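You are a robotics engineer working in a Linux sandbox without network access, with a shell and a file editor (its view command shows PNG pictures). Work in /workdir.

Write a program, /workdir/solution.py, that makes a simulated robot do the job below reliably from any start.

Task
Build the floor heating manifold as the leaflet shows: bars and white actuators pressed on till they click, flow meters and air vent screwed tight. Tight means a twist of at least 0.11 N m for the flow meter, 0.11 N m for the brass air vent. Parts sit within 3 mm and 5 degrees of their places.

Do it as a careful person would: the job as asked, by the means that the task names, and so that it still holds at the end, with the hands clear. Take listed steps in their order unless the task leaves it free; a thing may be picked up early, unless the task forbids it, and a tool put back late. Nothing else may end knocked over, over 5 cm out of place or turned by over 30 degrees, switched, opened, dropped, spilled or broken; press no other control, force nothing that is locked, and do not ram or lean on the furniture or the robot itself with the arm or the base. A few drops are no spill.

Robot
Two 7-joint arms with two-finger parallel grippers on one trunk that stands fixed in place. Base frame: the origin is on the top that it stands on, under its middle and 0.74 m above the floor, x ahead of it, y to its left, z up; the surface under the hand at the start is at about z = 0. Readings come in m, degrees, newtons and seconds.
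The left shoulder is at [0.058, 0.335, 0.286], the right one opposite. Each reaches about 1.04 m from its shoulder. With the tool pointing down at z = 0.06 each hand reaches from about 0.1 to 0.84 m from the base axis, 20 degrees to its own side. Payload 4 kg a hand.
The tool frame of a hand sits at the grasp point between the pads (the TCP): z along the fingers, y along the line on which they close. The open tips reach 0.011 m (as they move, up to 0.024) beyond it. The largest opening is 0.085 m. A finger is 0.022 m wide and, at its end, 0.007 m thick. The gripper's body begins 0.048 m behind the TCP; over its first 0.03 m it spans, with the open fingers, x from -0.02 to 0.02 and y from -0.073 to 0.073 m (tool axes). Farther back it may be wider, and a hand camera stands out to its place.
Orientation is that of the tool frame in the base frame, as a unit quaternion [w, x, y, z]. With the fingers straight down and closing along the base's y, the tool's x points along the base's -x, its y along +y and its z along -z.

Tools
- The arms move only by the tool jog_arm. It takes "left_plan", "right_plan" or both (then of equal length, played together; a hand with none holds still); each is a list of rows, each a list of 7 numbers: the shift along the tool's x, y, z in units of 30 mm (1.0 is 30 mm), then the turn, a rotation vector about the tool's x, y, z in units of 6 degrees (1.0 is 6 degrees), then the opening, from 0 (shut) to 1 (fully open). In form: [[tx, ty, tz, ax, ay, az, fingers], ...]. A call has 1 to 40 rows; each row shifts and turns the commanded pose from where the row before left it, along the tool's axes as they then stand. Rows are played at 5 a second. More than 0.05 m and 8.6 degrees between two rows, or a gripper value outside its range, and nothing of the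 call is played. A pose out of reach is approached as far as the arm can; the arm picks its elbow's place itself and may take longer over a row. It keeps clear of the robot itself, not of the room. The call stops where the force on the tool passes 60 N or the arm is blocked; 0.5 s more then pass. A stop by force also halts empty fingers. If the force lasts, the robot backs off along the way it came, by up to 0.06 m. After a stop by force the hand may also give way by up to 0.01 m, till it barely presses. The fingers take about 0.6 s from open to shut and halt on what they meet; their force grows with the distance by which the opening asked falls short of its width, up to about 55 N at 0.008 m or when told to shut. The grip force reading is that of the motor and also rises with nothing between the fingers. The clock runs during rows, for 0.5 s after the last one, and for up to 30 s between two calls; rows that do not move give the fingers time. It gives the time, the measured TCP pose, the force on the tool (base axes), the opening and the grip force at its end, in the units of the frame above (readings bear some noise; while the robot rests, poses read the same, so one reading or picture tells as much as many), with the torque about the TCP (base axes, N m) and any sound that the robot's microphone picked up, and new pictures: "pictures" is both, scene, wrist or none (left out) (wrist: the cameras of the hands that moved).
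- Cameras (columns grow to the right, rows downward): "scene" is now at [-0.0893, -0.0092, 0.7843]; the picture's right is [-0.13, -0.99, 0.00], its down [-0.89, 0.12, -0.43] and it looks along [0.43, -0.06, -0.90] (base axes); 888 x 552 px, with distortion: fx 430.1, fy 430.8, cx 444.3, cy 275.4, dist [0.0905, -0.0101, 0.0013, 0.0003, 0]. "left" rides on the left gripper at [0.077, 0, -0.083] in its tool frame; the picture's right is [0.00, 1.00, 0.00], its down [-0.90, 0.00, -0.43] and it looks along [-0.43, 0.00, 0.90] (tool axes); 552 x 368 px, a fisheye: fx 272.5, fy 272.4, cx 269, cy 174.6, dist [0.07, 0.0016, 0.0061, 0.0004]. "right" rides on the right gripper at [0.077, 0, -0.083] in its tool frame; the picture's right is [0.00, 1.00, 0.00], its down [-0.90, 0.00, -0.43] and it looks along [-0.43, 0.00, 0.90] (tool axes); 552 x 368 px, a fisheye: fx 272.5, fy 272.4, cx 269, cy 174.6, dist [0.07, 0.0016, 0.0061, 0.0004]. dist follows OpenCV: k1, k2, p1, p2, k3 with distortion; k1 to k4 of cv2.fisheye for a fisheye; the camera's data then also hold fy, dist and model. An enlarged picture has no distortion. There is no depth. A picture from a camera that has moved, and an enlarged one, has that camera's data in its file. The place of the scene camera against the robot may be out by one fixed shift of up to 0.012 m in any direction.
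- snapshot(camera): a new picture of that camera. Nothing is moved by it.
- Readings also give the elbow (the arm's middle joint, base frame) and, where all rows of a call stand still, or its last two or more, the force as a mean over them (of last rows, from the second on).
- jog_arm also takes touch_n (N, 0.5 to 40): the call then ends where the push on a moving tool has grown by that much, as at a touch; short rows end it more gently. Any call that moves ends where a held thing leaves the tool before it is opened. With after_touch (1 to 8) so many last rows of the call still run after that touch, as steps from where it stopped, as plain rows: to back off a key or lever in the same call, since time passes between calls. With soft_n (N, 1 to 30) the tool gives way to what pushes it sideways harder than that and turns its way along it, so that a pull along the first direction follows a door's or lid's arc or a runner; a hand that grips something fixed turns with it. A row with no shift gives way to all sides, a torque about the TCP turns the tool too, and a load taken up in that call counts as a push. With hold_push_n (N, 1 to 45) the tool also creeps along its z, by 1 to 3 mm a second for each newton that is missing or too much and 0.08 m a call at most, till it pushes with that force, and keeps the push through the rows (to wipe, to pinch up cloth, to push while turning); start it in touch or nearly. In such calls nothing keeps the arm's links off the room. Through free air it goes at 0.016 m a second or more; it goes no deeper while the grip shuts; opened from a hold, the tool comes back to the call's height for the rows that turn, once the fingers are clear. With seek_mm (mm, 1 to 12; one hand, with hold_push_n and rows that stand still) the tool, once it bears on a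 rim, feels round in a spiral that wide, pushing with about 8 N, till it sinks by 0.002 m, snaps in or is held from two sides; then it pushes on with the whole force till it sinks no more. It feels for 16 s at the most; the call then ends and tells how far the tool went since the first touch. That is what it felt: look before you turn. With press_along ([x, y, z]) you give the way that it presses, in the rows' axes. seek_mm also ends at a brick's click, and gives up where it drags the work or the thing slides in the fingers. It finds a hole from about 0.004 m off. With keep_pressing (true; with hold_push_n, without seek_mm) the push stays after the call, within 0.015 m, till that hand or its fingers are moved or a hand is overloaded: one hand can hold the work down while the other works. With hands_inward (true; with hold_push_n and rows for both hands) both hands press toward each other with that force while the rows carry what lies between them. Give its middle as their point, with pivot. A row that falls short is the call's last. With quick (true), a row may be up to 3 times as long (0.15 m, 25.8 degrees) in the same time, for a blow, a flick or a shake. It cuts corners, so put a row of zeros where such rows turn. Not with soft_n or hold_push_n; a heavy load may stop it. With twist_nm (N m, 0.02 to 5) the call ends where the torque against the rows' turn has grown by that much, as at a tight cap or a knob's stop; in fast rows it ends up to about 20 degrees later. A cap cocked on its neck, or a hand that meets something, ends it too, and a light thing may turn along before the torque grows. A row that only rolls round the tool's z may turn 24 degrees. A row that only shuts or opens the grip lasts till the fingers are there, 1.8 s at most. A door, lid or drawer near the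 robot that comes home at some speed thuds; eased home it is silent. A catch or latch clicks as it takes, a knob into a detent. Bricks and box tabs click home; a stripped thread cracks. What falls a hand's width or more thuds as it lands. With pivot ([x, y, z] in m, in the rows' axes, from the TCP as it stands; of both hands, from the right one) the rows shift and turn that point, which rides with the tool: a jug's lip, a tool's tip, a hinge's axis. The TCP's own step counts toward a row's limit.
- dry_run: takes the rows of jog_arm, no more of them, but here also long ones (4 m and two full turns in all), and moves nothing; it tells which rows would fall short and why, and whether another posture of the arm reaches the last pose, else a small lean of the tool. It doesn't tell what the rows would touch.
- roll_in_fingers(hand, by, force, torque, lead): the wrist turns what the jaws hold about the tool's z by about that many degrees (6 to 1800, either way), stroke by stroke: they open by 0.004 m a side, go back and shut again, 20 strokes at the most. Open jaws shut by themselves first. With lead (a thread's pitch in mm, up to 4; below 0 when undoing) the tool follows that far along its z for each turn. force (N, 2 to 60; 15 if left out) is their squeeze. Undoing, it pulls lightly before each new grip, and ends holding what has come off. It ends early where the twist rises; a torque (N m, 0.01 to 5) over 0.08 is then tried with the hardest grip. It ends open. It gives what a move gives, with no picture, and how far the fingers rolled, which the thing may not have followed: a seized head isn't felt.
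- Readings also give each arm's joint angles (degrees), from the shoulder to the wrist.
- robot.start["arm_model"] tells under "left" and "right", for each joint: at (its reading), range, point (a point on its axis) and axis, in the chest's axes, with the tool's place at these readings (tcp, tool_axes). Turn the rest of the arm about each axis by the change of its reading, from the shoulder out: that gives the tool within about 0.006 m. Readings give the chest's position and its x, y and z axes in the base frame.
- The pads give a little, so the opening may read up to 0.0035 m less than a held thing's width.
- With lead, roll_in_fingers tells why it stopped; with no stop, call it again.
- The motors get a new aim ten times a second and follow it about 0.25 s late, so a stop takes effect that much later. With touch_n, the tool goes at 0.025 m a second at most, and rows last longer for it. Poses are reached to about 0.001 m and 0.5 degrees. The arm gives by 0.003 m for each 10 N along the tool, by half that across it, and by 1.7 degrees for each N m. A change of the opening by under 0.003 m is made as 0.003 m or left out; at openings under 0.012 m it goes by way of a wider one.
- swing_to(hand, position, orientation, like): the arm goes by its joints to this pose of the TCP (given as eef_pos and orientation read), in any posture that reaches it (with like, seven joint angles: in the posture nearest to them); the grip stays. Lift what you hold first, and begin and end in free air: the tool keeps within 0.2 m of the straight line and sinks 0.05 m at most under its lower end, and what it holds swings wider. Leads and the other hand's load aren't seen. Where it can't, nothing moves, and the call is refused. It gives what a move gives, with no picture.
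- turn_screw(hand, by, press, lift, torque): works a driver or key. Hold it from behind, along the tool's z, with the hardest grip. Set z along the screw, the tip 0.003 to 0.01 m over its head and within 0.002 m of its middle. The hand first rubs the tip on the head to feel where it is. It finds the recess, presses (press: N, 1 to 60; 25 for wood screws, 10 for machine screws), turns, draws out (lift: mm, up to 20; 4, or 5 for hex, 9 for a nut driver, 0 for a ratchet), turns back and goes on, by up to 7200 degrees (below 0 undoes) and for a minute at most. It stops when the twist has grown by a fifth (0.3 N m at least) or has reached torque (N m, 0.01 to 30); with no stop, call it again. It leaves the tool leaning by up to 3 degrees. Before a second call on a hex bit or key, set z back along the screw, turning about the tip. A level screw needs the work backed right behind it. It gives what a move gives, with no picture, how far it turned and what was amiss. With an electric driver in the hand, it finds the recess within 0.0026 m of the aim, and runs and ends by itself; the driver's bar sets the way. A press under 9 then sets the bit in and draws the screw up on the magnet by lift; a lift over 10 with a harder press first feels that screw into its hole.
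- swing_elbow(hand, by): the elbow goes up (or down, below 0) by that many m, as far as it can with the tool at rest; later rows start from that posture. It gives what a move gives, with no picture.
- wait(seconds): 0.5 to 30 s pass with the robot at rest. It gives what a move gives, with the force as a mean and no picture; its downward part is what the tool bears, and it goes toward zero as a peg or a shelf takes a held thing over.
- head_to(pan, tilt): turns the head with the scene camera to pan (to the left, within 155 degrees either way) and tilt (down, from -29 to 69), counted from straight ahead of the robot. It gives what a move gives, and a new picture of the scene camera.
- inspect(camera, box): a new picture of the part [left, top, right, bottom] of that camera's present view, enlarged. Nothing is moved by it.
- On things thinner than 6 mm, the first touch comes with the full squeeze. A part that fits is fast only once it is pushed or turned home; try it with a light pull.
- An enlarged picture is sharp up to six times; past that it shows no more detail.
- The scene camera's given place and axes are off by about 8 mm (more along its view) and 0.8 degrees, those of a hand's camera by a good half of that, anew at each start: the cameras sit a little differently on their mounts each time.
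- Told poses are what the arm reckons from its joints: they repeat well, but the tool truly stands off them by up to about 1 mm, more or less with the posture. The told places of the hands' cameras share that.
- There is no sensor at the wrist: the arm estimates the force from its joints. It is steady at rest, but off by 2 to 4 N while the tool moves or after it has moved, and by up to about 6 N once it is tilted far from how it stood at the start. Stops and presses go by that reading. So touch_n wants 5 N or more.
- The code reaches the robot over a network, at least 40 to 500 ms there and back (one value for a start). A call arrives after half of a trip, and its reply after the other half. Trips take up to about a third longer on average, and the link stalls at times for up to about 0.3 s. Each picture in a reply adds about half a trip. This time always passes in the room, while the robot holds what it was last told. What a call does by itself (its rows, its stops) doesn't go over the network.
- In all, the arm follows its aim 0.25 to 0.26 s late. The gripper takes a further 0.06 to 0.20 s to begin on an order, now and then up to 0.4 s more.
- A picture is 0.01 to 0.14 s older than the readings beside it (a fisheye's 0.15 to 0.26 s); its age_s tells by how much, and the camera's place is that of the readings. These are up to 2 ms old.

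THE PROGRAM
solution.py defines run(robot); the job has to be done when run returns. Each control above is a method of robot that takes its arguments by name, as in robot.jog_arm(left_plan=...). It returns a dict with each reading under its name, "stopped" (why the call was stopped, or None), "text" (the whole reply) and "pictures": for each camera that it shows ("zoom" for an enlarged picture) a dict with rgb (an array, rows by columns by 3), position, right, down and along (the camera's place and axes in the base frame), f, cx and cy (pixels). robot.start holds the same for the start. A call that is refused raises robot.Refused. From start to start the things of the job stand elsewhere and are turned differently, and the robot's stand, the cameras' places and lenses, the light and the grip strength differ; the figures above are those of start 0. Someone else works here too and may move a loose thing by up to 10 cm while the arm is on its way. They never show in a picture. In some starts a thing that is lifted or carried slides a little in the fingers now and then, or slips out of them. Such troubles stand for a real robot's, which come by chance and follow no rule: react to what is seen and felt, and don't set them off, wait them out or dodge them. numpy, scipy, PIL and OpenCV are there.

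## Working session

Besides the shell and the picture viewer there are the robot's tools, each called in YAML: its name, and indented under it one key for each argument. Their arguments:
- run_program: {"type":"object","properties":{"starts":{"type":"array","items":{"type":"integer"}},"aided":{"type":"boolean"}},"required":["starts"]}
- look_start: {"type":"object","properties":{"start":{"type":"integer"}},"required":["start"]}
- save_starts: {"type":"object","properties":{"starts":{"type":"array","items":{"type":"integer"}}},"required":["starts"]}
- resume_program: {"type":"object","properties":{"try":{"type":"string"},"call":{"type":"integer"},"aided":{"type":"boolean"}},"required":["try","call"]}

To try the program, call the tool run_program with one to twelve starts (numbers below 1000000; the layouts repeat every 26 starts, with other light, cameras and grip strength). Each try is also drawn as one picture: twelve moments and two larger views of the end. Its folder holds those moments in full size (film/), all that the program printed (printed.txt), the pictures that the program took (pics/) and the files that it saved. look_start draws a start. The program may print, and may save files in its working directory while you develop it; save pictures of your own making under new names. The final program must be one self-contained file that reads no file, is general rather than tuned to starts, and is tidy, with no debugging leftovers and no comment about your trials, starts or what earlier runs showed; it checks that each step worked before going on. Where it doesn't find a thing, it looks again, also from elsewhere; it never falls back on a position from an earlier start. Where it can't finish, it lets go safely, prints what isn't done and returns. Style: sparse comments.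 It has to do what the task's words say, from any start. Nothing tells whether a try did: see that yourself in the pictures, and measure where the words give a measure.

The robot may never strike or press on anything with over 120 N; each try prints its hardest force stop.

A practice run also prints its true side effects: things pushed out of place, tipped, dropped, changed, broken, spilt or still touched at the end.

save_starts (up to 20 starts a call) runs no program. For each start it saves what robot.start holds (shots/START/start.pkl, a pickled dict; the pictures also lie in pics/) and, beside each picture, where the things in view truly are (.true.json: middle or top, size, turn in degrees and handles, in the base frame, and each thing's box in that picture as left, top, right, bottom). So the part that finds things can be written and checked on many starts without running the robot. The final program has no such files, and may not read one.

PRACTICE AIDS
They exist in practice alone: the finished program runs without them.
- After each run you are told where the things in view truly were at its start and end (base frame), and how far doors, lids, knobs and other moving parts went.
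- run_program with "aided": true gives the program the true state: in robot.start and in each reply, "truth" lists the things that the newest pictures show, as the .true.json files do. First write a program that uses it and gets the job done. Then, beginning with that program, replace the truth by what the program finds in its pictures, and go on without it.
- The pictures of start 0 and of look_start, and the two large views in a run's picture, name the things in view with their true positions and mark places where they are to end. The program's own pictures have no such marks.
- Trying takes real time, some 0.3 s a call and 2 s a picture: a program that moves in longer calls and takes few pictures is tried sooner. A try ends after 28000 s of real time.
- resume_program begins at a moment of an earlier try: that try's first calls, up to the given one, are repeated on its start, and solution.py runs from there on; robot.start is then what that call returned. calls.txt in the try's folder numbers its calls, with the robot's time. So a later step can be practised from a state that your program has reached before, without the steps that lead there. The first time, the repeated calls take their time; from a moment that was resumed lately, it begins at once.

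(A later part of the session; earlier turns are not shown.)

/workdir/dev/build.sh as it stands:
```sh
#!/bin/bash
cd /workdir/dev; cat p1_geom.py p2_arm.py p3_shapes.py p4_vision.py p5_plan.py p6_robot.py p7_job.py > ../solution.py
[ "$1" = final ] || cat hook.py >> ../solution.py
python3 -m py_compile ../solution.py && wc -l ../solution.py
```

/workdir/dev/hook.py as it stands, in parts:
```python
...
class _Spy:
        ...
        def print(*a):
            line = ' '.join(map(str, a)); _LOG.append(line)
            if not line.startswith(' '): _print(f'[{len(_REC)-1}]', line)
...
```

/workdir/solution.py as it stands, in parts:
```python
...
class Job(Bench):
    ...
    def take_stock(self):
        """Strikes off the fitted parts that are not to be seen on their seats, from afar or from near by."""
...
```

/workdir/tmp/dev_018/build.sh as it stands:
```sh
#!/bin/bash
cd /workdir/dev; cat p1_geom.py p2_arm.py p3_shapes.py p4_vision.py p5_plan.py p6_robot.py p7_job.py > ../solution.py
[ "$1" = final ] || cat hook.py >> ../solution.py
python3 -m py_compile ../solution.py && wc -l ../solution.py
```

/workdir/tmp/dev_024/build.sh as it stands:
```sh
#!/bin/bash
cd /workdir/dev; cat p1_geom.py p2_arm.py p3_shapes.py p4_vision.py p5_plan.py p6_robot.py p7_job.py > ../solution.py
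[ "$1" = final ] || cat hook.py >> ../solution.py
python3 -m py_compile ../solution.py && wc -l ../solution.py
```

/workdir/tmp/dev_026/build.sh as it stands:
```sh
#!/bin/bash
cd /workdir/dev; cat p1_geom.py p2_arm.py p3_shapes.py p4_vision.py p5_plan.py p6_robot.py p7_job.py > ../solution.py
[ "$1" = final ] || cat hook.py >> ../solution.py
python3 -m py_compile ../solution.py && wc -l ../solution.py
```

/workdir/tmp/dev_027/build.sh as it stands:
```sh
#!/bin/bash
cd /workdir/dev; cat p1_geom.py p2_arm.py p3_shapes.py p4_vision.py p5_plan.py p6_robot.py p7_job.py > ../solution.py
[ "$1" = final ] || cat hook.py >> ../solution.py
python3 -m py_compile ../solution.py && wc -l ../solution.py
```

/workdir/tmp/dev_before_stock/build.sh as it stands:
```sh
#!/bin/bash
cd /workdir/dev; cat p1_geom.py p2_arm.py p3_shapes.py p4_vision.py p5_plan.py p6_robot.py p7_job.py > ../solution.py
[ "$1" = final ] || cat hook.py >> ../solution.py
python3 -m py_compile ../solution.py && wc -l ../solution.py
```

run_program:
  starts: [1059,1062,1037,1043]
  aided: true

```text
start 1059: the program ran to its end; ended at 3015 s after 1021 calls; force stops 0; side effects: none; picture: runs/047_start1059/film.png
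truly, at the start (base frame, m): red manifold bar middle [0.466, 0.211, 0.018], turned 153.0 degrees; blue manifold bar middle [0.387, -0.579, 0.018], turned 67.0 degrees; flow meter middle [0.427, -0.025, 0.012], turned -24.0 degrees; valve actuator middle [0.35, -0.381, 0.02], turned -16.0 degrees; flow meter middle [0.215, 0.125, 0.012], turned -90.0 degrees; valve actuator middle [0.112, -0.649, 0.02], turned -23.0 degrees; flow meter middle [0.479, 0.062, 0.012], turned -164.0 degrees; valve actuator middle [0.23, -0.38, 0.02], turned -120.0 degrees; brass air vent middle [0.311, 0.044, 0.015], turned 46.0 degrees; manifold leaflet middle [0.576, -0.202, 0.133], turned -93.0 degrees
truly, at the end (base frame, m): red manifold bar middle [0.342, -0.171, 0.052], turned -90.0 degrees; blue manifold bar middle [0.289, -0.074, 0.029], turned -94.0 degrees; flow meter middle [0.342, -0.225, 0.095], turned 12.0 degrees; valve actuator middle [0.34, 0.067, 0.026], turned 129.0 degrees; flow meter middle [0.342, -0.175, 0.095], turned -3.0 degrees; flow meter middle [0.342, -0.125, 0.095], turned -88.0 degrees; valve actuator middle [0.24, -0.065, 0.032], turned 79.0 degrees; brass air vent middle [0.342, -0.277, 0.094], turned 116.0 degrees
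[198] PULLED blue bar 2 1 [-0.8 -0.8 -4.2]
[204] [stock] red bar 0.77 0.84
[204] [stock] blue bar 0.72 0.93
[204] [stock] flow meter 0.50 1.00
[239] flow meter: the flow meter slipped out of the fingers
[387] air vent: the air vent slipped out of the fingers
[481] actuator: the actuator slipped out of the fingers
[565] actuator: the actuator slipped out of the fingers
[634] actuator: the actuator slipped out of the fingers
[720] PULLED actuator 4 3 [ 0.4  1.5 -7.1]
[733] LAID ASIDE
[735] [stock] red bar 0.72 0.58
[735] [stock] blue bar 0.14 0.69
[735] [stock] flow meter 0.51 1.00
[735] [stock] flow meter 0.52 1.00
[735] [stock] flow meter 0.51 1.00
[735] [stock] air vent 0.72 1.00
[735] [stock] actuator 0.04 0.97
[735] [stock] actuator 0.04 0.96
[737] [stock] blue bar 0.14 0.64
[737] [stock] actuator 0.15 1.00
[737] [stock] actuator 0.08 1.00
[753] blue bar: there was no way to grip the blue bar
[788] blue bar: there was no way to grip the blue bar
[831] blue bar: there was no way to grip the blue bar
[865] blue bar: there was no way to grip the blue bar
[899] blue bar: there was no way to grip the blue bar
[932] blue bar: there was no way to grip the blue bar
[976] blue bar: there was no way to grip the blue bar
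[1019] blue bar: there was no way to grip the blue bar
[1021] Not fitted: blue bar, actuator, actuator, actuator, a part that has popped out again
[1021] calls 1021 cpu 546 wall 3490

start 1062: the program ran to its end; ended at 1701 s after 648 calls; force stops 0; side effects: none; picture: runs/047_start1062/film.png
truly, at the start (base frame, m): red manifold bar middle [0.442, 0.101, 0.018], turned 154.0 degrees; blue manifold bar middle [0.295, -0.66, 0.018], turned 27.0 degrees; flow meter middle [0.43, -0.31, 0.012], turned -95.0 degrees; valve actuator middle [0.276, -0.451, 0.02], turned -101.0 degrees; flow meter middle [0.219, 0.098, 0.012], turned -127.0 degrees; valve actuator middle [0.407, -0.499, 0.02], turned 32.0 degrees; flow meter middle [0.223, -0.047, 0.012], turned -120.0 degrees; valve actuator middle [0.133, -0.494, 0.02], turned -129.0 degrees; brass air vent middle [0.353, -0.046, 0.015], turned 35.0 degrees; manifold leaflet middle [0.575, -0.224, 0.133], turned -86.0 degrees
truly, at the end (base frame, m): red manifold bar middle [0.342, -0.221, 0.052], turned -90.0 degrees; blue manifold bar middle [0.248, -0.221, 0.052], turned -90.0 degrees; flow meter middle [0.342, -0.275, 0.095], turned -28.0 degrees; valve actuator middle [0.248, -0.225, 0.092], turned 49.0 degrees; flow meter middle [0.342, -0.225, 0.095], turned 91.0 degrees; valve actuator middle [0.248, -0.175, 0.092], turned 92.0 degrees; flow meter middle [0.342, -0.175, 0.095], turned 121.0 degrees; valve actuator middle [0.248, -0.275, 0.092], turned 48.0 degrees; brass air vent middle [0.342, -0.327, 0.094], turned 3.0 degrees
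[205] PULLED blue bar 2 1 [ 0.9  0.5 -5.2]
[211] [stock] red bar 0.76 0.83
[211] [stock] blue bar 0.71 0.91
[211] [stock] flow meter 0.53 1.00
[534] PULLED actuator 4 3 [ 0.6 -0.2  2.3]
[547] LAID ASIDE
[550] [stock] red bar 0.70 0.57
[550] [stock] blue bar 0.73 0.70
[550] [stock] flow meter 0.54 1.00
[550] [stock] flow meter 0.54 1.00
[550] [stock] flow meter 0.53 1.00
[550] [stock] air vent 0.70 0.99
[550] [stock] actuator 0.06 0.96
[550] [stock] actuator 0.79 0.95
[552] [stock] actuator 0.15 1.00
[648] [stock] red bar 0.72 0.57
[648] [stock] blue bar 0.73 0.59
[648] [stock] flow meter 0.51 1.00
[648] [stock] flow meter 0.53 1.00
[648] [stock] flow meter 0.50 1.00
[648] [stock] air vent 0.70 0.99
[648] [stock] actuator 0.76 0.95
[648] [stock] actuator 0.80 0.96
[648] [stock] actuator 0.74 0.94
[648] The manifold is built.
[648] calls 648 cpu 245 wall 2138

start 1037: the program ran to its end; ended at 2028 s after 826 calls; force stops 0; side effects: none; picture: runs/047_start1037/film.png
truly, at the start (base frame, m): red manifold bar middle [0.418, 0.185, 0.018], turned 25.0 degrees; blue manifold bar middle [0.4, -0.586, 0.018], turned 165.0 degrees; flow meter middle [0.129, 0.172, 0.012], turned 36.0 degrees; valve actuator middle [0.319, -0.383, 0.02], turned -21.0 degrees; flow meter middle [0.338, 0.009, 0.012], turned 63.0 degrees; valve actuator middle [0.169, -0.371, 0.02], turned -115.0 degrees; flow meter middle [0.183, 0.068, 0.011], turned -158.0 degrees; valve actuator middle [0.063, -0.483, 0.02], turned 33.0 degrees; brass air vent middle [0.205, 0.123, 0.015], turned 133.0 degrees; manifold leaflet middle [0.528, -0.218, 0.133], turned -93.0 degrees
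truly, at the end (base frame, m): red manifold bar middle [0.292, -0.171, 0.052], turned -90.0 degrees; blue manifold bar middle [0.198, -0.171, 0.052], turned -90.0 degrees; flow meter middle [0.292, -0.125, 0.095], turned 1.0 degrees; valve actuator middle [0.198, -0.125, 0.092], turned 132.0 degrees; flow meter middle [0.292, -0.225, 0.095], turned -3.0 degrees; valve actuator middle [0.198, -0.175, 0.092], turned 37.0 degrees; flow meter middle [0.292, -0.175, 0.095], turned -137.0 degrees; valve actuator middle [0.198, -0.225, 0.092], turned 145.0 degrees; brass air vent middle [0.292, -0.277, 0.094], turned 78.0 degrees
[213] PULLED blue bar 2 1 [ 0.8 -0.8 -5. ]
[219] [stock] red bar 0.70 0.84
[219] [stock] blue bar 0.65 0.92
[219] [stock] flow meter 0.46 1.00
[360] air vent: the air vent slipped out of the fingers
[384] air vent: the air vent slipped out of the fingers
[444] actuator: the actuator is not where it was
[472] actuator: the actuator slipped out of the fingers
[624] actuator: the actuator has slid in the fingers
[689] PULLED actuator 4 3 [-0.3 -0.6 -1.3]
[703] LAID ASIDE
[706] [stock] red bar 0.65 0.58
[706] [stock] blue bar 0.66 0.71
[706] [stock] flow meter 0.47 1.00
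[706] [stock] flow meter 0.48 1.00
[706] [stock] flow meter 0.46 1.00
[706] [stock] air vent 0.61 1.00
[706] [stock] actuator 0.05 0.97
[706] [stock] actuator 0.71 0.96
[709] [stock] actuator 0.16 1.00
[826] [stock] red bar 0.65 0.58
[826] [stock] blue bar 0.65 0.60
[826] [stock] flow meter 0.47 1.00
[826] [stock] flow meter 0.49 1.00
[826] [stock] flow meter 0.45 1.00
[826] [stock] air vent 0.63 1.00
[826] [stock] actuator 0.67 0.96
[826] [stock] actuator 0.68 0.97
[826] [stock] actuator 0.67 0.95
[826] The manifold is built.
[826] calls 826 cpu 289 wall 2474

start 1043: the program ran to its end; ended at 1964 s after 778 calls; force stops 0; side effects: none; picture: runs/047_start1043/film.png
truly, at the start (base frame, m): red manifold bar middle [0.261, 0.029, 0.018], turned 10.0 degrees; blue manifold bar middle [0.317, -0.595, 0.018], turned -159.0 degrees; flow meter middle [0.438, -0.102, 0.012], turned -86.0 degrees; valve actuator middle [0.171, -0.104, 0.02], turned 107.0 degrees; flow meter middle [0.333, 0.155, 0.012], turned -15.0 degrees; valve actuator middle [0.242, -0.35, 0.02], turned -19.0 degrees; flow meter middle [0.463, 0.133, 0.012], turned -88.0 degrees; valve actuator middle [0.157, -0.397, 0.02], turned -17.0 degrees; brass air vent middle [0.246, 0.122, 0.015], turned -72.0 degrees; manifold leaflet middle [0.583, -0.222, 0.133], turned -89.0 degrees
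truly, at the end (base frame, m): red manifold bar middle [0.342, -0.171, 0.052], turned -90.0 degrees; blue manifold bar middle [0.248, -0.171, 0.052], turned -90.0 degrees; flow meter middle [0.342, -0.225, 0.095], turned 33.0 degrees; valve actuator middle [0.248, -0.175, 0.092], turned -102.0 degrees; flow meter middle [0.342, -0.125, 0.095], turned -57.0 degrees; valve actuator middle [0.248, -0.125, 0.092], turned -75.0 degrees; flow meter middle [0.342, -0.175, 0.095], turned 33.0 degrees; valve actuator middle [0.248, -0.225, 0.092], turned 55.0 degrees; brass air vent middle [0.342, -0.277, 0.094], turned -58.0 degrees
[51] red bar: the red bar slipped out of the fingers
[226] PULLED blue bar 2 1 [ 2.2 -0.2 -5.3]
[232] [stock] red bar 0.76 0.84
[232] [stock] blue bar 0.69 0.91
[232] [stock] flow meter 0.46 1.00
[465] actuator: the actuator slipped out of the fingers
[644] PULLED actuator 4 3 [1.3 1.3 0.9]
[656] LAID ASIDE
[658] [stock] red bar 0.68 0.58
[658] [stock] blue bar 0.69 0.71
[658] [stock] flow meter 0.46 1.00
[658] [stock] flow meter 0.46 1.00
[658] [stock] flow meter 0.43 1.00
[658] [stock] air vent 0.61 1.00
[658] [stock] actuator 0.05 0.97
[658] [stock] actuator 0.72 0.96
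[660] [stock] actuator 0.16 1.00
[778] [stock] red bar 0.64 0.58
[778] [stock] blue bar 0.72 0.60
[778] [stock] flow meter 0.47 1.00
[778] [stock] flow meter 0.47 1.00
[778] [stock] flow meter 0.45 1.00
[778] [stock] air vent 0.66 1.00
[778] [stock] actuator 0.73 0.96
[778] [stock] actuator 0.75 0.97
[778] [stock] actuator 0.73 0.95
[778] The manifold is built.
[778] calls 778 cpu 278 wall 2426
```

```bash
cd /workdir; grep -n "PULLED actuator" -B8 -A14 runs/047_start1059/log.txt | cut -c1-190; dev/build.sh final; mkdir -p tmp/final_048; cp dev/p*.py solution.py tmp/final_048/
```

```text
381-  [704] 2043s cpu 6.0 set_on left over seat [0.3 0.3 1.8] F [ 0.  -0.1  0.2] q [70. 41.  1. 84. -1. 54. 52.]
382-      [705] jog_arm heard: snap
383-  [706] 2048s cpu 0.0 press True z 66.9 F [-0.3  1.   0.8]
384-  [708] 2051s cpu 18.1 build ======== actuator DONE rolled 0
385-  [710] 2054s cpu 0.0 travel left [ 247.7 -125.7  227.4] z [ -0.  -0. -10.] q [67. 29. -0. 84.  0. 68. 53.] cost 0.14 n 65
386-  [714] 2057s cpu 0.3 approach actuator err [0.3 0.6 0.2] tilt 0.0/0 F [0.4 0.7 0.2]
387-  [716] 2063s cpu 0.6 grip left w 40.0 p [ 0.   0.  51.1] axis [  0.    0.  -57.3]
388-      [720] jog_arm heard: pop
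389:PULLED actuator 4 3 [ 0.4  1.5 -7.1]
390-      [727] jog_arm heard: pop
391-  [728] 2088s cpu 0.1 travel left [340.1  68.8 163.1] z [  0.  -0. -10.] q [ 44.  20.   1. 111.  -1.  49.  48.] cost -2.98 n 671
392-      [730] jog_arm stopped in row 12 (left hand): the force on the tool changed by as much as was asked; the commanded pose now lies on the row's line, as far along as the tool got
393-  [733] 2098s cpu 4.7 put_down [340.   69.3 163.1]
394-LAID ASIDE
395-  [734] 2102s cpu 0.0 travel left [399.8 320.7 660.3] z [ 7.  -0.  -7.1] q [  5. -17.   0.  70.   3.  83.  -3.] cost 0.00 n 1
396-  [735] 2102s cpu 1.7 observe 
397-        actuator 0.93  [340.8  66.8  25.9] err [ 0.8 -0.2 -0.1] tilt 0.0/0
398-  [735] 2102s cpu 0.3 refit_board [ 0.  -0.5 -0.1]
399-[stock] red bar 0.72 0.58
400-[stock] blue bar 0.14 0.69
401-[stock] flow meter 0.51 1.00
402-[stock] flow meter 0.52 1.00
403-[stock] flow meter 0.51 1.00
2084 ../solution.py
```

View /workdir/runs/047_start1059/film.png

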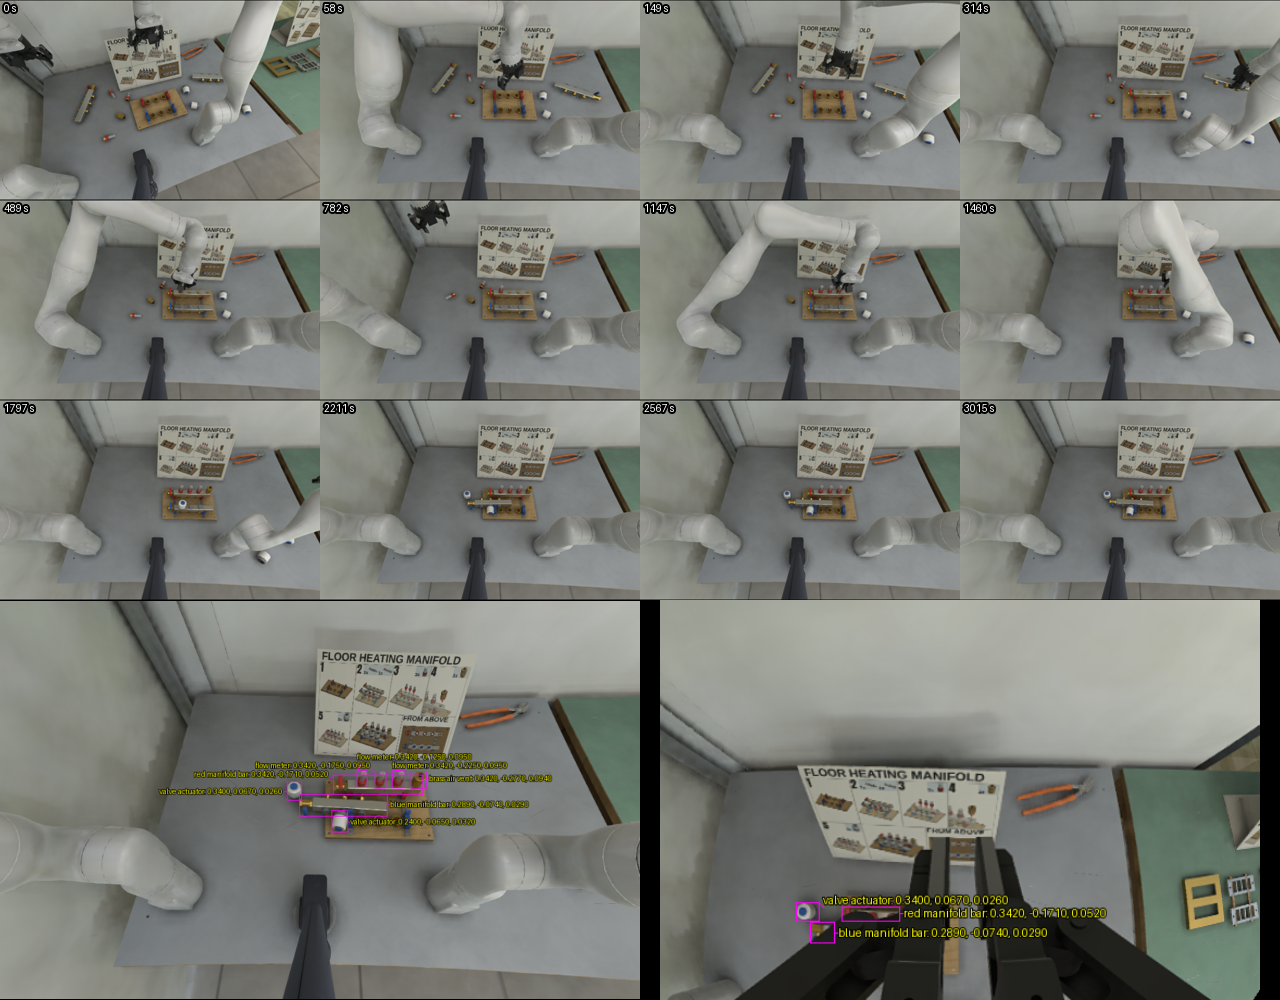

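run_program:
  starts: [1069,1070,1071,1072,1073,1074,1075,1076,1077,1078,1079,1080]

```text
start 1069: the program ran to its end; ended at 1633 s after 584 calls; force stops 0; side effects: none; picture: runs/048_start1069/film.png
truly, at the start (base frame, m): red manifold bar middle [0.261, 0.029, 0.018], turned 10.0 degrees; blue manifold bar middle [0.317, -0.595, 0.018], turned -159.0 degrees; flow meter middle [0.438, -0.102, 0.012], turned -86.0 degrees; valve actuator middle [0.171, -0.104, 0.02], turned 107.0 degrees; flow meter middle [0.333, 0.155, 0.012], turned -15.0 degrees; valve actuator middle [0.242, -0.35, 0.02], turned -19.0 degrees; flow meter middle [0.463, 0.133, 0.012], turned -88.0 degrees; valve actuator middle [0.157, -0.397, 0.02], turned -17.0 degrees; brass air vent middle [0.246, 0.122, 0.015], turned -72.0 degrees; manifold leaflet middle [0.583, -0.222, 0.133], turned -89.0 degrees
truly, at the end (base frame, m): red manifold bar middle [0.342, -0.171, 0.052], turned -90.0 degrees; blue manifold bar middle [0.248, -0.171, 0.052], turned -90.0 degrees; flow meter middle [0.342, -0.225, 0.095], turned -62.0 degrees; valve actuator middle [0.248, -0.225, 0.092], turned 79.0 degrees; flow meter middle [0.342, -0.125, 0.095], turned -53.0 degrees; valve actuator middle [0.248, -0.125, 0.092], turned 132.0 degrees; flow meter middle [0.342, -0.175, 0.095], turned -1.0 degrees; valve actuator middle [0.248, -0.175, 0.092], turned -59.0 degrees; brass air vent middle [0.342, -0.277, 0.094], turned -57.0 degrees
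The manifold is built.

start 1070: the program ran to its end; ended at 1593 s after 583 calls; force stops 0; side effects: none; picture: runs/048_start1070/film.png
truly, at the start (base frame, m): red manifold bar middle [0.367, 0.498, 0.018], turned 21.0 degrees; blue manifold bar middle [0.408, -0.294, 0.018], turned -166.0 degrees; flow meter middle [0.462, 0.343, 0.012], turned 138.0 degrees; valve actuator middle [0.296, -0.191, 0.02], turned 171.0 degrees; flow meter middle [0.339, 0.335, 0.012], turned 19.0 degrees; valve actuator middle [0.17, 0.012, 0.02], turned -112.0 degrees; flow meter middle [0.162, 0.313, 0.012], turned -120.0 degrees; valve actuator middle [0.209, -0.324, 0.02], turned -137.0 degrees; brass air vent middle [0.141, 0.131, 0.015], turned 82.0 degrees; manifold leaflet middle [0.596, 0.037, 0.133], turned -96.0 degrees
truly, at the end (base frame, m): red manifold bar middle [0.342, 0.029, 0.052], turned -90.0 degrees; blue manifold bar middle [0.248, 0.029, 0.052], turned -90.0 degrees; flow meter middle [0.342, 0.075, 0.095], turned -30.0 degrees; valve actuator middle [0.248, 0.075, 0.092], turned -179.0 degrees; flow meter middle [0.342, 0.025, 0.095], turned 61.0 degrees; valve actuator middle [0.248, 0.025, 0.092], turned -111.0 degrees; flow meter middle [0.342, -0.025, 0.095], turned 34.0 degrees; valve actuator middle [0.248, -0.025, 0.092], turned -119.0 degrees; brass air vent middle [0.342, -0.077, 0.094], turned 46.0 degrees
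flow meter: the flow meter has slid in the fingers
flow meter: the flow meter has slid in the fingers
air vent: the air vent is not where it was
The manifold is built.

start 1071: the program ran to its end; ended at 1691 s after 613 calls; force stops 0; side effects: none; picture: runs/048_start1071/film.png
truly, at the start (base frame, m): red manifold bar middle [0.34, 0.151, 0.018], turned -1.0 degrees; blue manifold bar middle [0.168, -0.529, 0.018], turned -15.0 degrees; flow meter middle [0.249, -0.056, 0.012], turned -15.0 degrees; valve actuator middle [0.253, -0.403, 0.02], turned -160.0 degrees; flow meter middle [0.041, 0.231, 0.012], turned 79.0 degrees; valve actuator middle [0.367, -0.524, 0.02], turned 157.0 degrees; flow meter middle [0.405, -0.006, 0.012], turned 158.0 degrees; valve actuator middle [0.017, -0.68, 0.02], turned -157.0 degrees; brass air vent middle [0.162, 0.002, 0.015], turned 48.0 degrees; manifold leaflet middle [0.518, -0.265, 0.133], turned -88.0 degrees
truly, at the end (base frame, m): red manifold bar middle [0.292, -0.221, 0.052], turned -90.0 degrees; blue manifold bar middle [0.198, -0.221, 0.052], turned -90.0 degrees; flow meter middle [0.292, -0.175, 0.095], turned -15.0 degrees; valve actuator middle [0.198, -0.225, 0.092], turned 78.0 degrees; flow meter middle [0.292, -0.275, 0.095], turned 30.0 degrees; valve actuator middle [0.198, -0.175, 0.092], turned 150.0 degrees; flow meter middle [0.292, -0.225, 0.095], turned -146.0 degrees; valve actuator middle [0.198, -0.275, 0.092], turned -120.0 degrees; brass air vent middle [0.292, -0.327, 0.094], turned -178.0 degrees
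The manifold is built.

start 1072: the program ran to its end; ended at 1655 s after 581 calls; force stops 0; side effects: none; picture: runs/048_start1072/film.png
truly, at the start (base frame, m): red manifold bar middle [0.336, 0.248, 0.018], turned 105.0 degrees; blue manifold bar middle [0.218, -0.548, 0.018], turned -17.0 degrees; flow meter middle [0.41, 0.024, 0.012], turned 136.0 degrees; valve actuator middle [0.339, -0.66, 0.02], turned -101.0 degrees; flow meter middle [0.063, 0.239, 0.012], turned -131.0 degrees; valve actuator middle [0.41, -0.488, 0.02], turned -56.0 degrees; flow meter middle [0.154, -0.074, 0.012], turned 111.0 degrees; valve actuator middle [0.313, -0.387, 0.02], turned 96.0 degrees; brass air vent middle [0.322, 0.078, 0.015], turned -154.0 degrees; manifold leaflet middle [0.596, -0.171, 0.133], turned -87.0 degrees
truly, at the end (base frame, m): red manifold bar middle [0.342, -0.171, 0.052], turned -90.0 degrees; blue manifold bar middle [0.248, -0.171, 0.052], turned -90.0 degrees; flow meter middle [0.342, -0.175, 0.095], turned 30.0 degrees; valve actuator middle [0.248, -0.175, 0.092], turned -178.0 degrees; flow meter middle [0.342, -0.125, 0.095], turned 17.0 degrees; valve actuator middle [0.248, -0.125, 0.092], turned 179.0 degrees; flow meter middle [0.342, -0.225, 0.095], turned 128.0 degrees; valve actuator middle [0.248, -0.225, 0.092], turned 57.0 degrees; brass air vent middle [0.342, -0.277, 0.094], turned 3.0 degrees
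actuator: the actuator slipped out of the fingers
The manifold is built.

start 1073: the program ran to its end; ended at 1706 s after 617 calls; force stops 0; side effects: none; picture: runs/048_start1073/film.png
truly, at the start (base frame, m): red manifold bar middle [0.439, 0.212, 0.018], turned -82.0 degrees; blue manifold bar middle [0.411, -0.618, 0.018], turned -145.0 degrees; flow meter middle [0.249, 0.126, 0.012], turned -134.0 degrees; valve actuator middle [0.328, -0.429, 0.02], turned 40.0 degrees; flow meter middle [0.207, 0.03, 0.012], turned 57.0 degrees; valve actuator middle [0.171, -0.3, 0.02], turned 126.0 degrees; flow meter middle [0.351, 0.129, 0.012], turned 75.0 degrees; brass air vent middle [0.104, 0.079, 0.015], turned 20.0 degrees; manifold leaflet middle [0.577, -0.154, 0.133], turned -91.0 degrees
truly, at the end (base frame, m): red manifold bar middle [0.342, -0.171, 0.052], turned -90.0 degrees; blue manifold bar middle [0.248, -0.171, 0.052], turned -90.0 degrees; flow meter middle [0.342, -0.125, 0.095], turned 2.0 degrees; valve actuator middle [0.248, -0.125, 0.092], turned 38.0 degrees; flow meter middle [0.342, -0.225, 0.095], turned 3.0 degrees; valve actuator middle [0.248, -0.175, 0.092], turned 130.0 degrees; flow meter middle [0.342, -0.175, 0.095], turned 71.0 degrees; valve actuator middle [0.248, -0.225, 0.092], turned 132.0 degrees; brass air vent middle [0.342, -0.277, 0.094], turned 33.0 degrees
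blue bar: the blue bar slipped out of the fingers
The manifold is built.

start 1074: the program ran to its end; ended at 1786 s after 657 calls; force stops 0; side effects: none; picture: runs/048_start1074/film.png
truly, at the start (base frame, m): red manifold bar middle [0.44, 0.106, 0.018], turned 4.0 degrees; blue manifold bar middle [0.457, -0.453, 0.018], turned 6.0 degrees; flow meter middle [0.279, 0.175, 0.012], turned -84.0 degrees; valve actuator middle [0.172, -0.366, 0.02], turned 125.0 degrees; flow meter middle [0.082, 0.096, 0.012], turned 102.0 degrees; valve actuator middle [0.231, -0.644, 0.02], turned -139.0 degrees; flow meter middle [0.236, 0.056, 0.012], turned -159.0 degrees; valve actuator middle [0.177, -0.285, 0.02], turned -85.0 degrees; brass air vent middle [0.144, -0.014, 0.015], turned 28.0 degrees; manifold leaflet middle [0.537, -0.17, 0.133], turned -87.0 degrees
truly, at the end (base frame, m): red manifold bar middle [0.342, -0.171, 0.052], turned -90.0 degrees; blue manifold bar middle [0.248, -0.171, 0.052], turned -90.0 degrees; flow meter middle [0.342, -0.125, 0.095], turned -93.0 degrees; valve actuator middle [0.248, -0.125, 0.092], turned -18.0 degrees; flow meter middle [0.342, -0.225, 0.095], turned 19.0 degrees; valve actuator middle [0.248, -0.225, 0.092], turned -120.0 degrees; flow meter middle [0.342, -0.175, 0.095], turned 28.0 degrees; valve actuator middle [0.248, -0.175, 0.092], turned -165.0 degrees; brass air vent middle [0.342, -0.277, 0.094], turned 62.0 degrees
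flow meter: the flow meter slipped out of the fingers
actuator: the actuator slipped out of the fingers
actuator: the actuator slipped out of the fingers
The manifold is built.

start 1075: the program ran to its end; ended at 1526 s after 531 calls; force stops 0; side effects: none; picture: runs/048_start1075/film.png
truly, at the start (base frame, m): red manifold bar middle [0.364, 0.116, 0.03], turned -95.0 degrees; blue manifold bar middle [0.233, -0.564, 0.018], turned -172.0 degrees; flow meter middle [0.436, 0.155, 0.012], turned 134.0 degrees; valve actuator middle [0.435, -0.259, 0.02], turned 94.0 degrees; flow meter middle [0.415, 0.344, 0.012], turned 72.0 degrees; valve actuator middle [0.522, -0.363, 0.02], turned -67.0 degrees; flow meter middle [0.162, 0.12, 0.012], turned -147.0 degrees; valve actuator middle [0.142, -0.225, 0.02], turned 92.0 degrees; brass air vent middle [0.19, -0.011, 0.015], turned 119.0 degrees; manifold leaflet middle [0.585, -0.081, 0.133], turned -91.0 degrees
truly, at the end (base frame, m): red manifold bar middle [0.342, -0.171, 0.052], turned -90.0 degrees; blue manifold bar middle [0.248, -0.171, 0.052], turned -90.0 degrees; flow meter middle [0.342, -0.125, 0.095], turned -16.0 degrees; valve actuator middle [0.248, -0.225, 0.092], turned 120.0 degrees; flow meter middle [0.342, -0.175, 0.095], turned 5.0 degrees; valve actuator middle [0.248, -0.125, 0.092], turned -120.0 degrees; flow meter middle [0.342, -0.225, 0.095], turned 30.0 degrees; valve actuator middle [0.248, -0.175, 0.092], turned -119.0 degrees; brass air vent middle [0.342, -0.277, 0.094], turned 52.0 degrees
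The manifold is built.

start 1076: the program ran to its end; ended at 1578 s after 552 calls; force stops 0; side effects: none; picture: runs/048_start1076/film.png
truly, at the start (base frame, m): red manifold bar middle [0.369, 0.151, 0.018], turned 101.0 degrees; blue manifold bar middle [0.422, -0.566, 0.018], turned -52.0 degrees; flow meter middle [0.193, 0.071, 0.012], turned 37.0 degrees; valve actuator middle [0.082, -0.521, 0.02], turned -143.0 degrees; flow meter middle [0.555, 0.139, 0.012], turned 74.0 degrees; valve actuator middle [0.22, -0.352, 0.02], turned -57.0 degrees; flow meter middle [0.144, 0.159, 0.012], turned -114.0 degrees; valve actuator middle [0.182, -0.627, 0.02], turned -83.0 degrees; brass air vent middle [0.28, 0.167, 0.015], turned -71.0 degrees; manifold leaflet middle [0.603, -0.155, 0.133], turned -97.0 degrees
truly, at the end (base frame, m): red manifold bar middle [0.342, -0.171, 0.052], turned -90.0 degrees; blue manifold bar middle [0.248, -0.171, 0.052], turned -90.0 degrees; flow meter middle [0.342, -0.125, 0.095], turned -57.0 degrees; valve actuator middle [0.248, -0.225, 0.092], turned -133.0 degrees; flow meter middle [0.342, -0.175, 0.095], turned -177.0 degrees; valve actuator middle [0.248, -0.125, 0.092], turned 119.0 degrees; flow meter middle [0.342, -0.225, 0.095], turned 32.0 degrees; valve actuator middle [0.248, -0.175, 0.092], turned -121.0 degrees; brass air vent middle [0.342, -0.277, 0.094], turned -59.0 degrees
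actuator: the actuator has slid in the fingers
The manifold is built.

start 1077: the program ran to its end; ended at 1702 s after 568 calls; force stops 0; side effects: none; picture: runs/048_start1077/film.png
truly, at the start (base frame, m): red manifold bar middle [0.419, 0.326, 0.018], turned -62.0 degrees; blue manifold bar middle [0.409, -0.385, 0.03], turned -90.0 degrees; flow meter middle [0.205, 0.326, 0.012], turned -169.0 degrees; valve actuator middle [0.278, -0.421, 0.02], turned 143.0 degrees; flow meter middle [0.332, 0.156, 0.012], turned -4.0 degrees; valve actuator middle [0.165, -0.167, 0.02], turned -155.0 degrees; flow meter middle [0.194, 0.39, 0.012], turned -97.0 degrees; brass air vent middle [0.13, 0.187, 0.015], turned 33.0 degrees; manifold leaflet middle [0.559, -0.124, 0.133], turned -92.0 degrees
truly, at the end (base frame, m): red manifold bar middle [0.342, -0.071, 0.052], turned -90.0 degrees; blue manifold bar middle [0.248, -0.071, 0.052], turned -90.0 degrees; flow meter middle [0.342, -0.075, 0.095], turned -46.0 degrees; valve actuator middle [0.248, -0.025, 0.092], turned -78.0 degrees; flow meter middle [0.342, -0.125, 0.095], turned -59.0 degrees; valve actuator middle [0.248, -0.075, 0.092], turned -99.0 degrees; flow meter middle [0.342, -0.025, 0.095], turned -25.0 degrees; valve actuator middle [0.248, -0.125, 0.092], turned -32.0 degrees; brass air vent middle [0.342, -0.177, 0.094], turned -57.0 degrees
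actuator: the actuator is not where it was
The manifold is built.

start 1078: the program ran to its end; ended at 1618 s after 607 calls; force stops 0; side effects: none; picture: runs/048_start1078/film.png
truly, at the start (base frame, m): red manifold bar middle [0.38, 0.114, 0.018], turned 178.0 degrees; blue manifold bar middle [0.29, -0.476, 0.018], turned -91.0 degrees; flow meter middle [0.129, 0.028, 0.012], turned -120.0 degrees; valve actuator middle [0.173, -0.279, 0.02], turned 161.0 degrees; flow meter middle [0.187, 0.116, 0.012], turned 160.0 degrees; valve actuator middle [0.281, -0.672, 0.02], turned 68.0 degrees; flow meter middle [0.119, 0.198, 0.012], turned 104.0 degrees; valve actuator middle [0.195, -0.498, 0.02], turned 151.0 degrees; brass air vent middle [0.23, 0.002, 0.015], turned -34.0 degrees; manifold leaflet middle [0.565, -0.223, 0.133], turned -79.0 degrees
truly, at the end (base frame, m): red manifold bar middle [0.342, -0.171, 0.052], turned -90.0 degrees; blue manifold bar middle [0.248, -0.171, 0.052], turned -90.0 degrees; flow meter middle [0.342, -0.175, 0.095], turned 32.0 degrees; valve actuator middle [0.248, -0.225, 0.092], turned 104.0 degrees; flow meter middle [0.342, -0.125, 0.095], turned 3.0 degrees; valve actuator middle [0.248, -0.175, 0.092], turned 120.0 degrees; flow meter middle [0.342, -0.225, 0.095], turned 65.0 degrees; valve actuator middle [0.248, -0.125, 0.092], turned -180.0 degrees; brass air vent middle [0.342, -0.277, 0.094], turned 51.0 degrees
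The manifold is built.

start 1079: the program ran to its end; ended at 1723 s after 629 calls; force stops 0; side effects: none; picture: runs/048_start1079/film.png
truly, at the start (base frame, m): red manifold bar middle [0.473, 0.104, 0.018], turned -174.0 degrees; blue manifold bar middle [0.341, -0.572, 0.018], turned -106.0 degrees; flow meter middle [0.445, 0.238, 0.012], turned 22.0 degrees; valve actuator middle [0.194, -0.377, 0.02], turned -93.0 degrees; flow meter middle [0.202, 0.062, 0.012], turned -68.0 degrees; valve actuator middle [0.155, -0.473, 0.02], turned 123.0 degrees; flow meter middle [0.077, 0.178, 0.012], turned 143.0 degrees; valve actuator middle [0.171, -0.277, 0.02], turned 149.0 degrees; brass air vent middle [0.441, -0.113, 0.015], turned -106.0 degrees; manifold leaflet middle [0.6, -0.244, 0.133], turned -84.0 degrees
truly, at the end (base frame, m): red manifold bar middle [0.342, -0.171, 0.052], turned -90.0 degrees; blue manifold bar middle [0.248, -0.171, 0.052], turned -90.0 degrees; flow meter middle [0.342, -0.125, 0.095], turned 22.0 degrees; valve actuator middle [0.248, -0.125, 0.092], turned 96.0 degrees; flow meter middle [0.342, -0.175, 0.095], turned 132.0 degrees; valve actuator middle [0.248, -0.225, 0.092], turned 105.0 degrees; flow meter middle [0.342, -0.225, 0.095], turned -40.0 degrees; valve actuator middle [0.248, -0.175, 0.092], turned 94.0 degrees; brass air vent middle [0.342, -0.277, 0.094], turned 33.0 degrees
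flow meter: the flow meter cannot be made out in the fingers
flow meter: the flow meter cannot be made out in the fingers
flow meter: the flow meter slipped out of the fingers
actuator: the actuator slipped out of the fingers
actuator: the actuator slipped out of the fingers
The manifold is built.

start 1080: the program ran to its end; ended at 1415 s after 516 calls; force stops 0; side effects: none; picture: runs/048_start1080/film.png
truly, at the start (base frame, m): red manifold bar middle [0.317, 0.412, 0.018], turned 81.0 degrees; blue manifold bar middle [0.422, -0.377, 0.018], turned 10.0 degrees; flow meter middle [0.369, 0.224, 0.012], turned -158.0 degrees; valve actuator middle [0.078, -0.192, 0.02], turned 50.0 degrees; flow meter middle [0.133, 0.154, 0.012], turned -62.0 degrees; valve actuator middle [0.232, -0.269, 0.02], turned 40.0 degrees; flow meter middle [0.146, 0.443, 0.012], turned -97.0 degrees; valve actuator middle [0.351, -0.242, 0.02], turned 66.0 degrees; brass air vent middle [0.414, -0.033, 0.015], turned 77.0 degrees; manifold leaflet middle [0.603, 0.018, 0.133], turned -84.0 degrees
truly, at the end (base frame, m): red manifold bar middle [0.342, 0.029, 0.052], turned -90.0 degrees; blue manifold bar middle [0.248, 0.029, 0.052], turned -90.0 degrees; flow meter middle [0.342, -0.025, 0.095], turned -58.0 degrees; valve actuator middle [0.248, 0.075, 0.092], turned -30.0 degrees; flow meter middle [0.342, 0.025, 0.095], turned -30.0 degrees; valve actuator middle [0.248, 0.025, 0.092], turned -60.0 degrees; flow meter middle [0.342, 0.075, 0.095], turned -77.0 degrees; valve actuator middle [0.248, -0.025, 0.092], turned -90.0 degrees; brass air vent middle [0.342, -0.077, 0.094], turned 134.0 degrees
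The manifold is built.
```

View /workdir/runs/048_start1079/film.png

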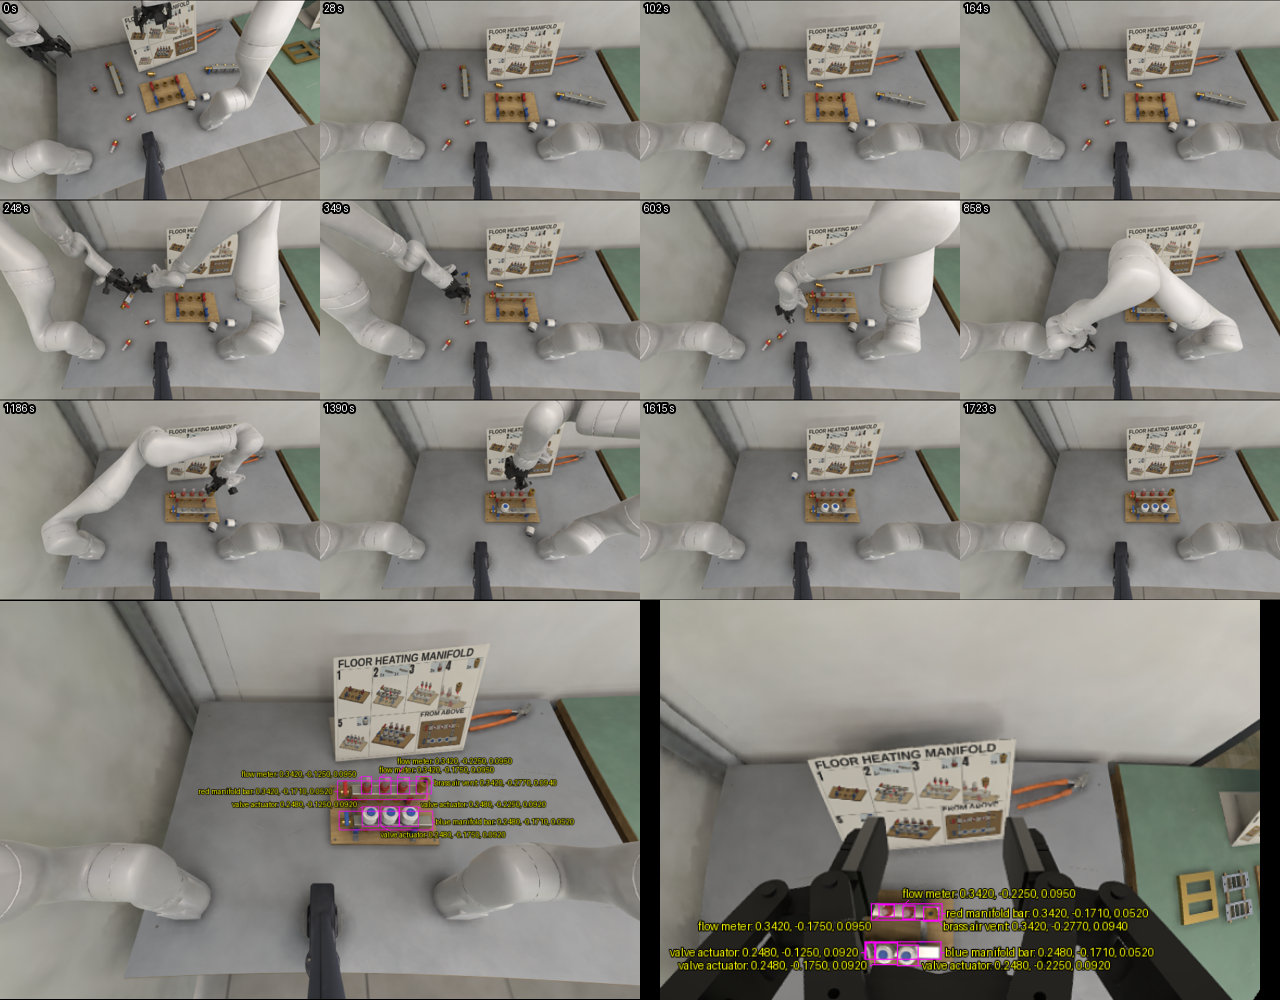

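View /workdir/runs/048_start1074/film.png

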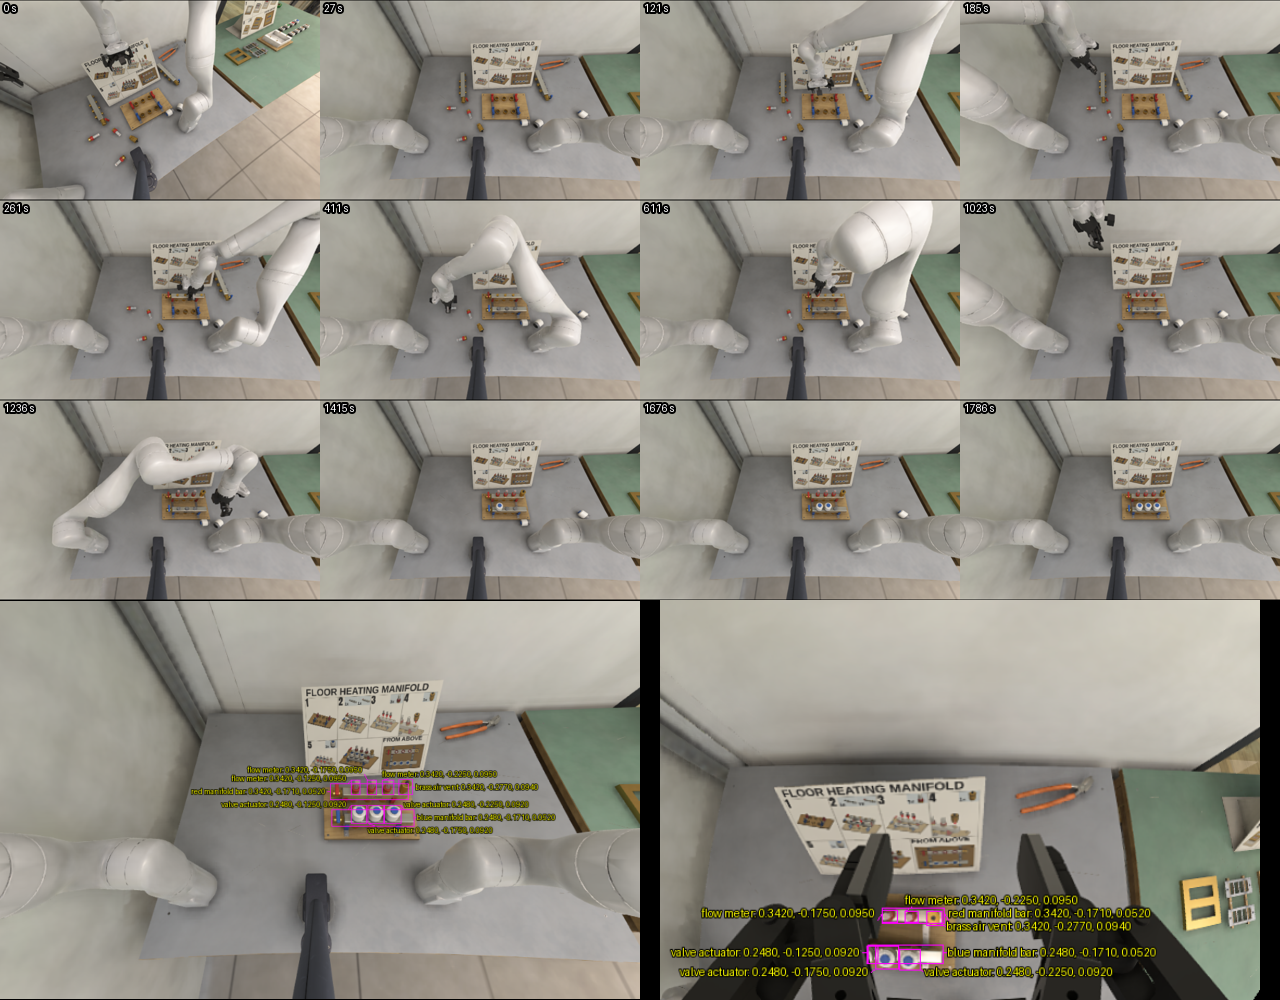

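```bash
cd /workdir; cmp solution.py tmp/final_048/solution.py && echo same; head -22 solution.py; echo ...; grep -n "open(\|pickle\|truth\|import os\|import sys\|time\.\|\.json\|/workdir\|trial\|debug\|TODO" solution.py; echo "-- prints/comments"; grep -n "print(\|#" solution.py | cut -c1-170; python3 - <<'EOF'
import ast,re,collections
s=open('/workdir/solution.py').read();t=ast.parse(s)
names=set()
for n in ast.walk(t):
    if isinstance(n,(ast.FunctionDef,ast.ClassDef)): names.add(n.name)
    if isinstance(n,ast.Name) and isinstance(n.ctx,ast.Store): names.add(n.id)
    if isinstance(n,ast.Attribute) and isinstance(n.ctx,ast.Store): names.add(n.attr)
    if isinstance(n,ast.alias): names.add(n.asname or n.name)
c=collections.Counter(re.findall(r'\w+',s))
print('used once:',sorted(n for n in names if c[n]<2))
print('longest line',max(map(len,s.split('\n'))))
EOF
ls runs/048_start1079; grep -h "roll_in_fingers" runs/048_start1079/calls.txt | head -4 | cut -c1-260
```

```text
same
"""Builds the floor heating manifold: two bars, three flow meters, the air vent and three actuators.

Each part is found by fitting a model of it to the pictures, taken from its top (passed from hand to hand if it lies on
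its side), measured in the fingers, and pressed on till it clicks or screwed on till it holds the torque.
"""
import contextlib
import copy
import functools
import itertools

import cv2
import numpy as np
from scipy.spatial.transform import Rotation

MM = 0.001
EX, EY, EZ = np.eye(3)
RANDOM = np.random.default_rng(1)


def unit(v):
    v = np.asarray(v, float)
    return v / np.maximum(np.linalg.norm(v, axis=-1, keepdims=True), 1e-12)
...
-- prints/comments
75:# ---------------------------------------------------------------- kinematics
169:# ---------------------------------------------------------------- shapes (sizes in mm)
172:SHADE = 16  # added to a colour for a face that differs from its neighbour by its light alone
406:# ---------------------------------------------------------------- pictures
732:# ---------------------------------------------------------------- planning
1096:# ---------------------------------------------------------------- the robot
1283:# ---------------------------------------------------------------- the work place
1375:            # An actuator that slips at speed rolls off the table.
1446:                # From afar, the shine of the steel on the board looks much like a white part.
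1462:            # In the shade on the board, white is known only by not being wood; upside down, a part shows hardly any.
1488:        # An offset of the camera turns with the hand, which tells it from an error in the board's place.
1606:# ---------------------------------------------------------------- the job
1652:            # Seen from its end, a part has few edges to bear it out.
1896:        # After a failure, a thread is tried a little to one side.
2057:                print(f'{name}: {slip}')
2060:                print(f'{name}: {trouble}')
2084:    print('Not fitted: ' + ', '.join(left) if left else 'The manifold is built.')
used once: ['run']
longest line 143
calls.txt
film
film.png
pics
printed.txt
solution.py
185 532.0 s roll_in_fingers
186 572.5 s roll_in_fingers
266 772.8 s roll_in_fingers
267 814.2 s roll_in_fingers
```

```bash
cd /workdir; for f in runs/02[4-6]_start10*/printed.txt runs/031_start10*/printed.txt; do grep -q "is built" $f || { echo "$f"; tail -4 $f | cut -c1-160; }; done; echo; cat runs/048_*/printed.txt | grep -v "is built" | sed 's/^[^:]*: //' | sort | uniq -c; grep -l "slipped out" runs/048_*/printed.txt | wc -l; cmp solution.py runs/048_start1080/solution.py && echo "solution.py is the tested file"
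```

```text
runs/024_start1004/printed.txt
clearing the hands: no way was found for the left hand
clearing the hands: no way was found for the left hand
clearing the hands: no way was found for the left hand
Not fitted: red bar, blue bar, flow meter, flow meter, flow meter, air vent, actuator, actuator, actuator
runs/025_start1004/printed.txt
[75] clearing the hands: no way was found for the left hand
[75] clearing the hands: no way was found for the left hand
[75] Not fitted: red bar, blue bar, flow meter, flow meter, flow meter, air vent, actuator, actuator, actuator
[75] calls 75 cpu 50 wall 220
runs/026_start1004/printed.txt
[965] air vent: no air vent is to be found
[1074] air vent: no air vent is to be found
[1074] Not fitted: air vent, actuator, actuator, actuator
[1074] calls 1074 cpu 329 wall 2801
runs/026_start1010/printed.txt
[1508] actuator: there is no way to look there
[1654] actuator: no actuator is to be found
[1654] Not fitted: actuator
[1654] calls 1654 cpu 486 wall 3726
runs/031_start1037/printed.txt
actuator: the actuator did not click
actuator: the actuator did not click
actuator: the actuator did not click
Not fitted: actuator, actuator, actuator
runs/031_start1038/printed.txt
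actuator: no actuator is to be found
actuator: no actuator is to be found
actuator: no actuator is to be found
Not fitted: actuator
runs/031_start1043/printed.txt
actuator: no actuator is to be found
actuator: no actuator is to be found
actuator: no actuator is to be found
Not fitted: actuator

      1 the actuator has slid in the fingers
      1 the actuator is not where it was
      5 the actuator slipped out of the fingers
      1 the air vent is not where it was
      1 the blue bar slipped out of the fingers
      2 the flow meter cannot be made out in the fingers
      2 the flow meter has slid in the fingers
      2 the flow meter slipped out of the fingers
4
solution.py is the tested file
```

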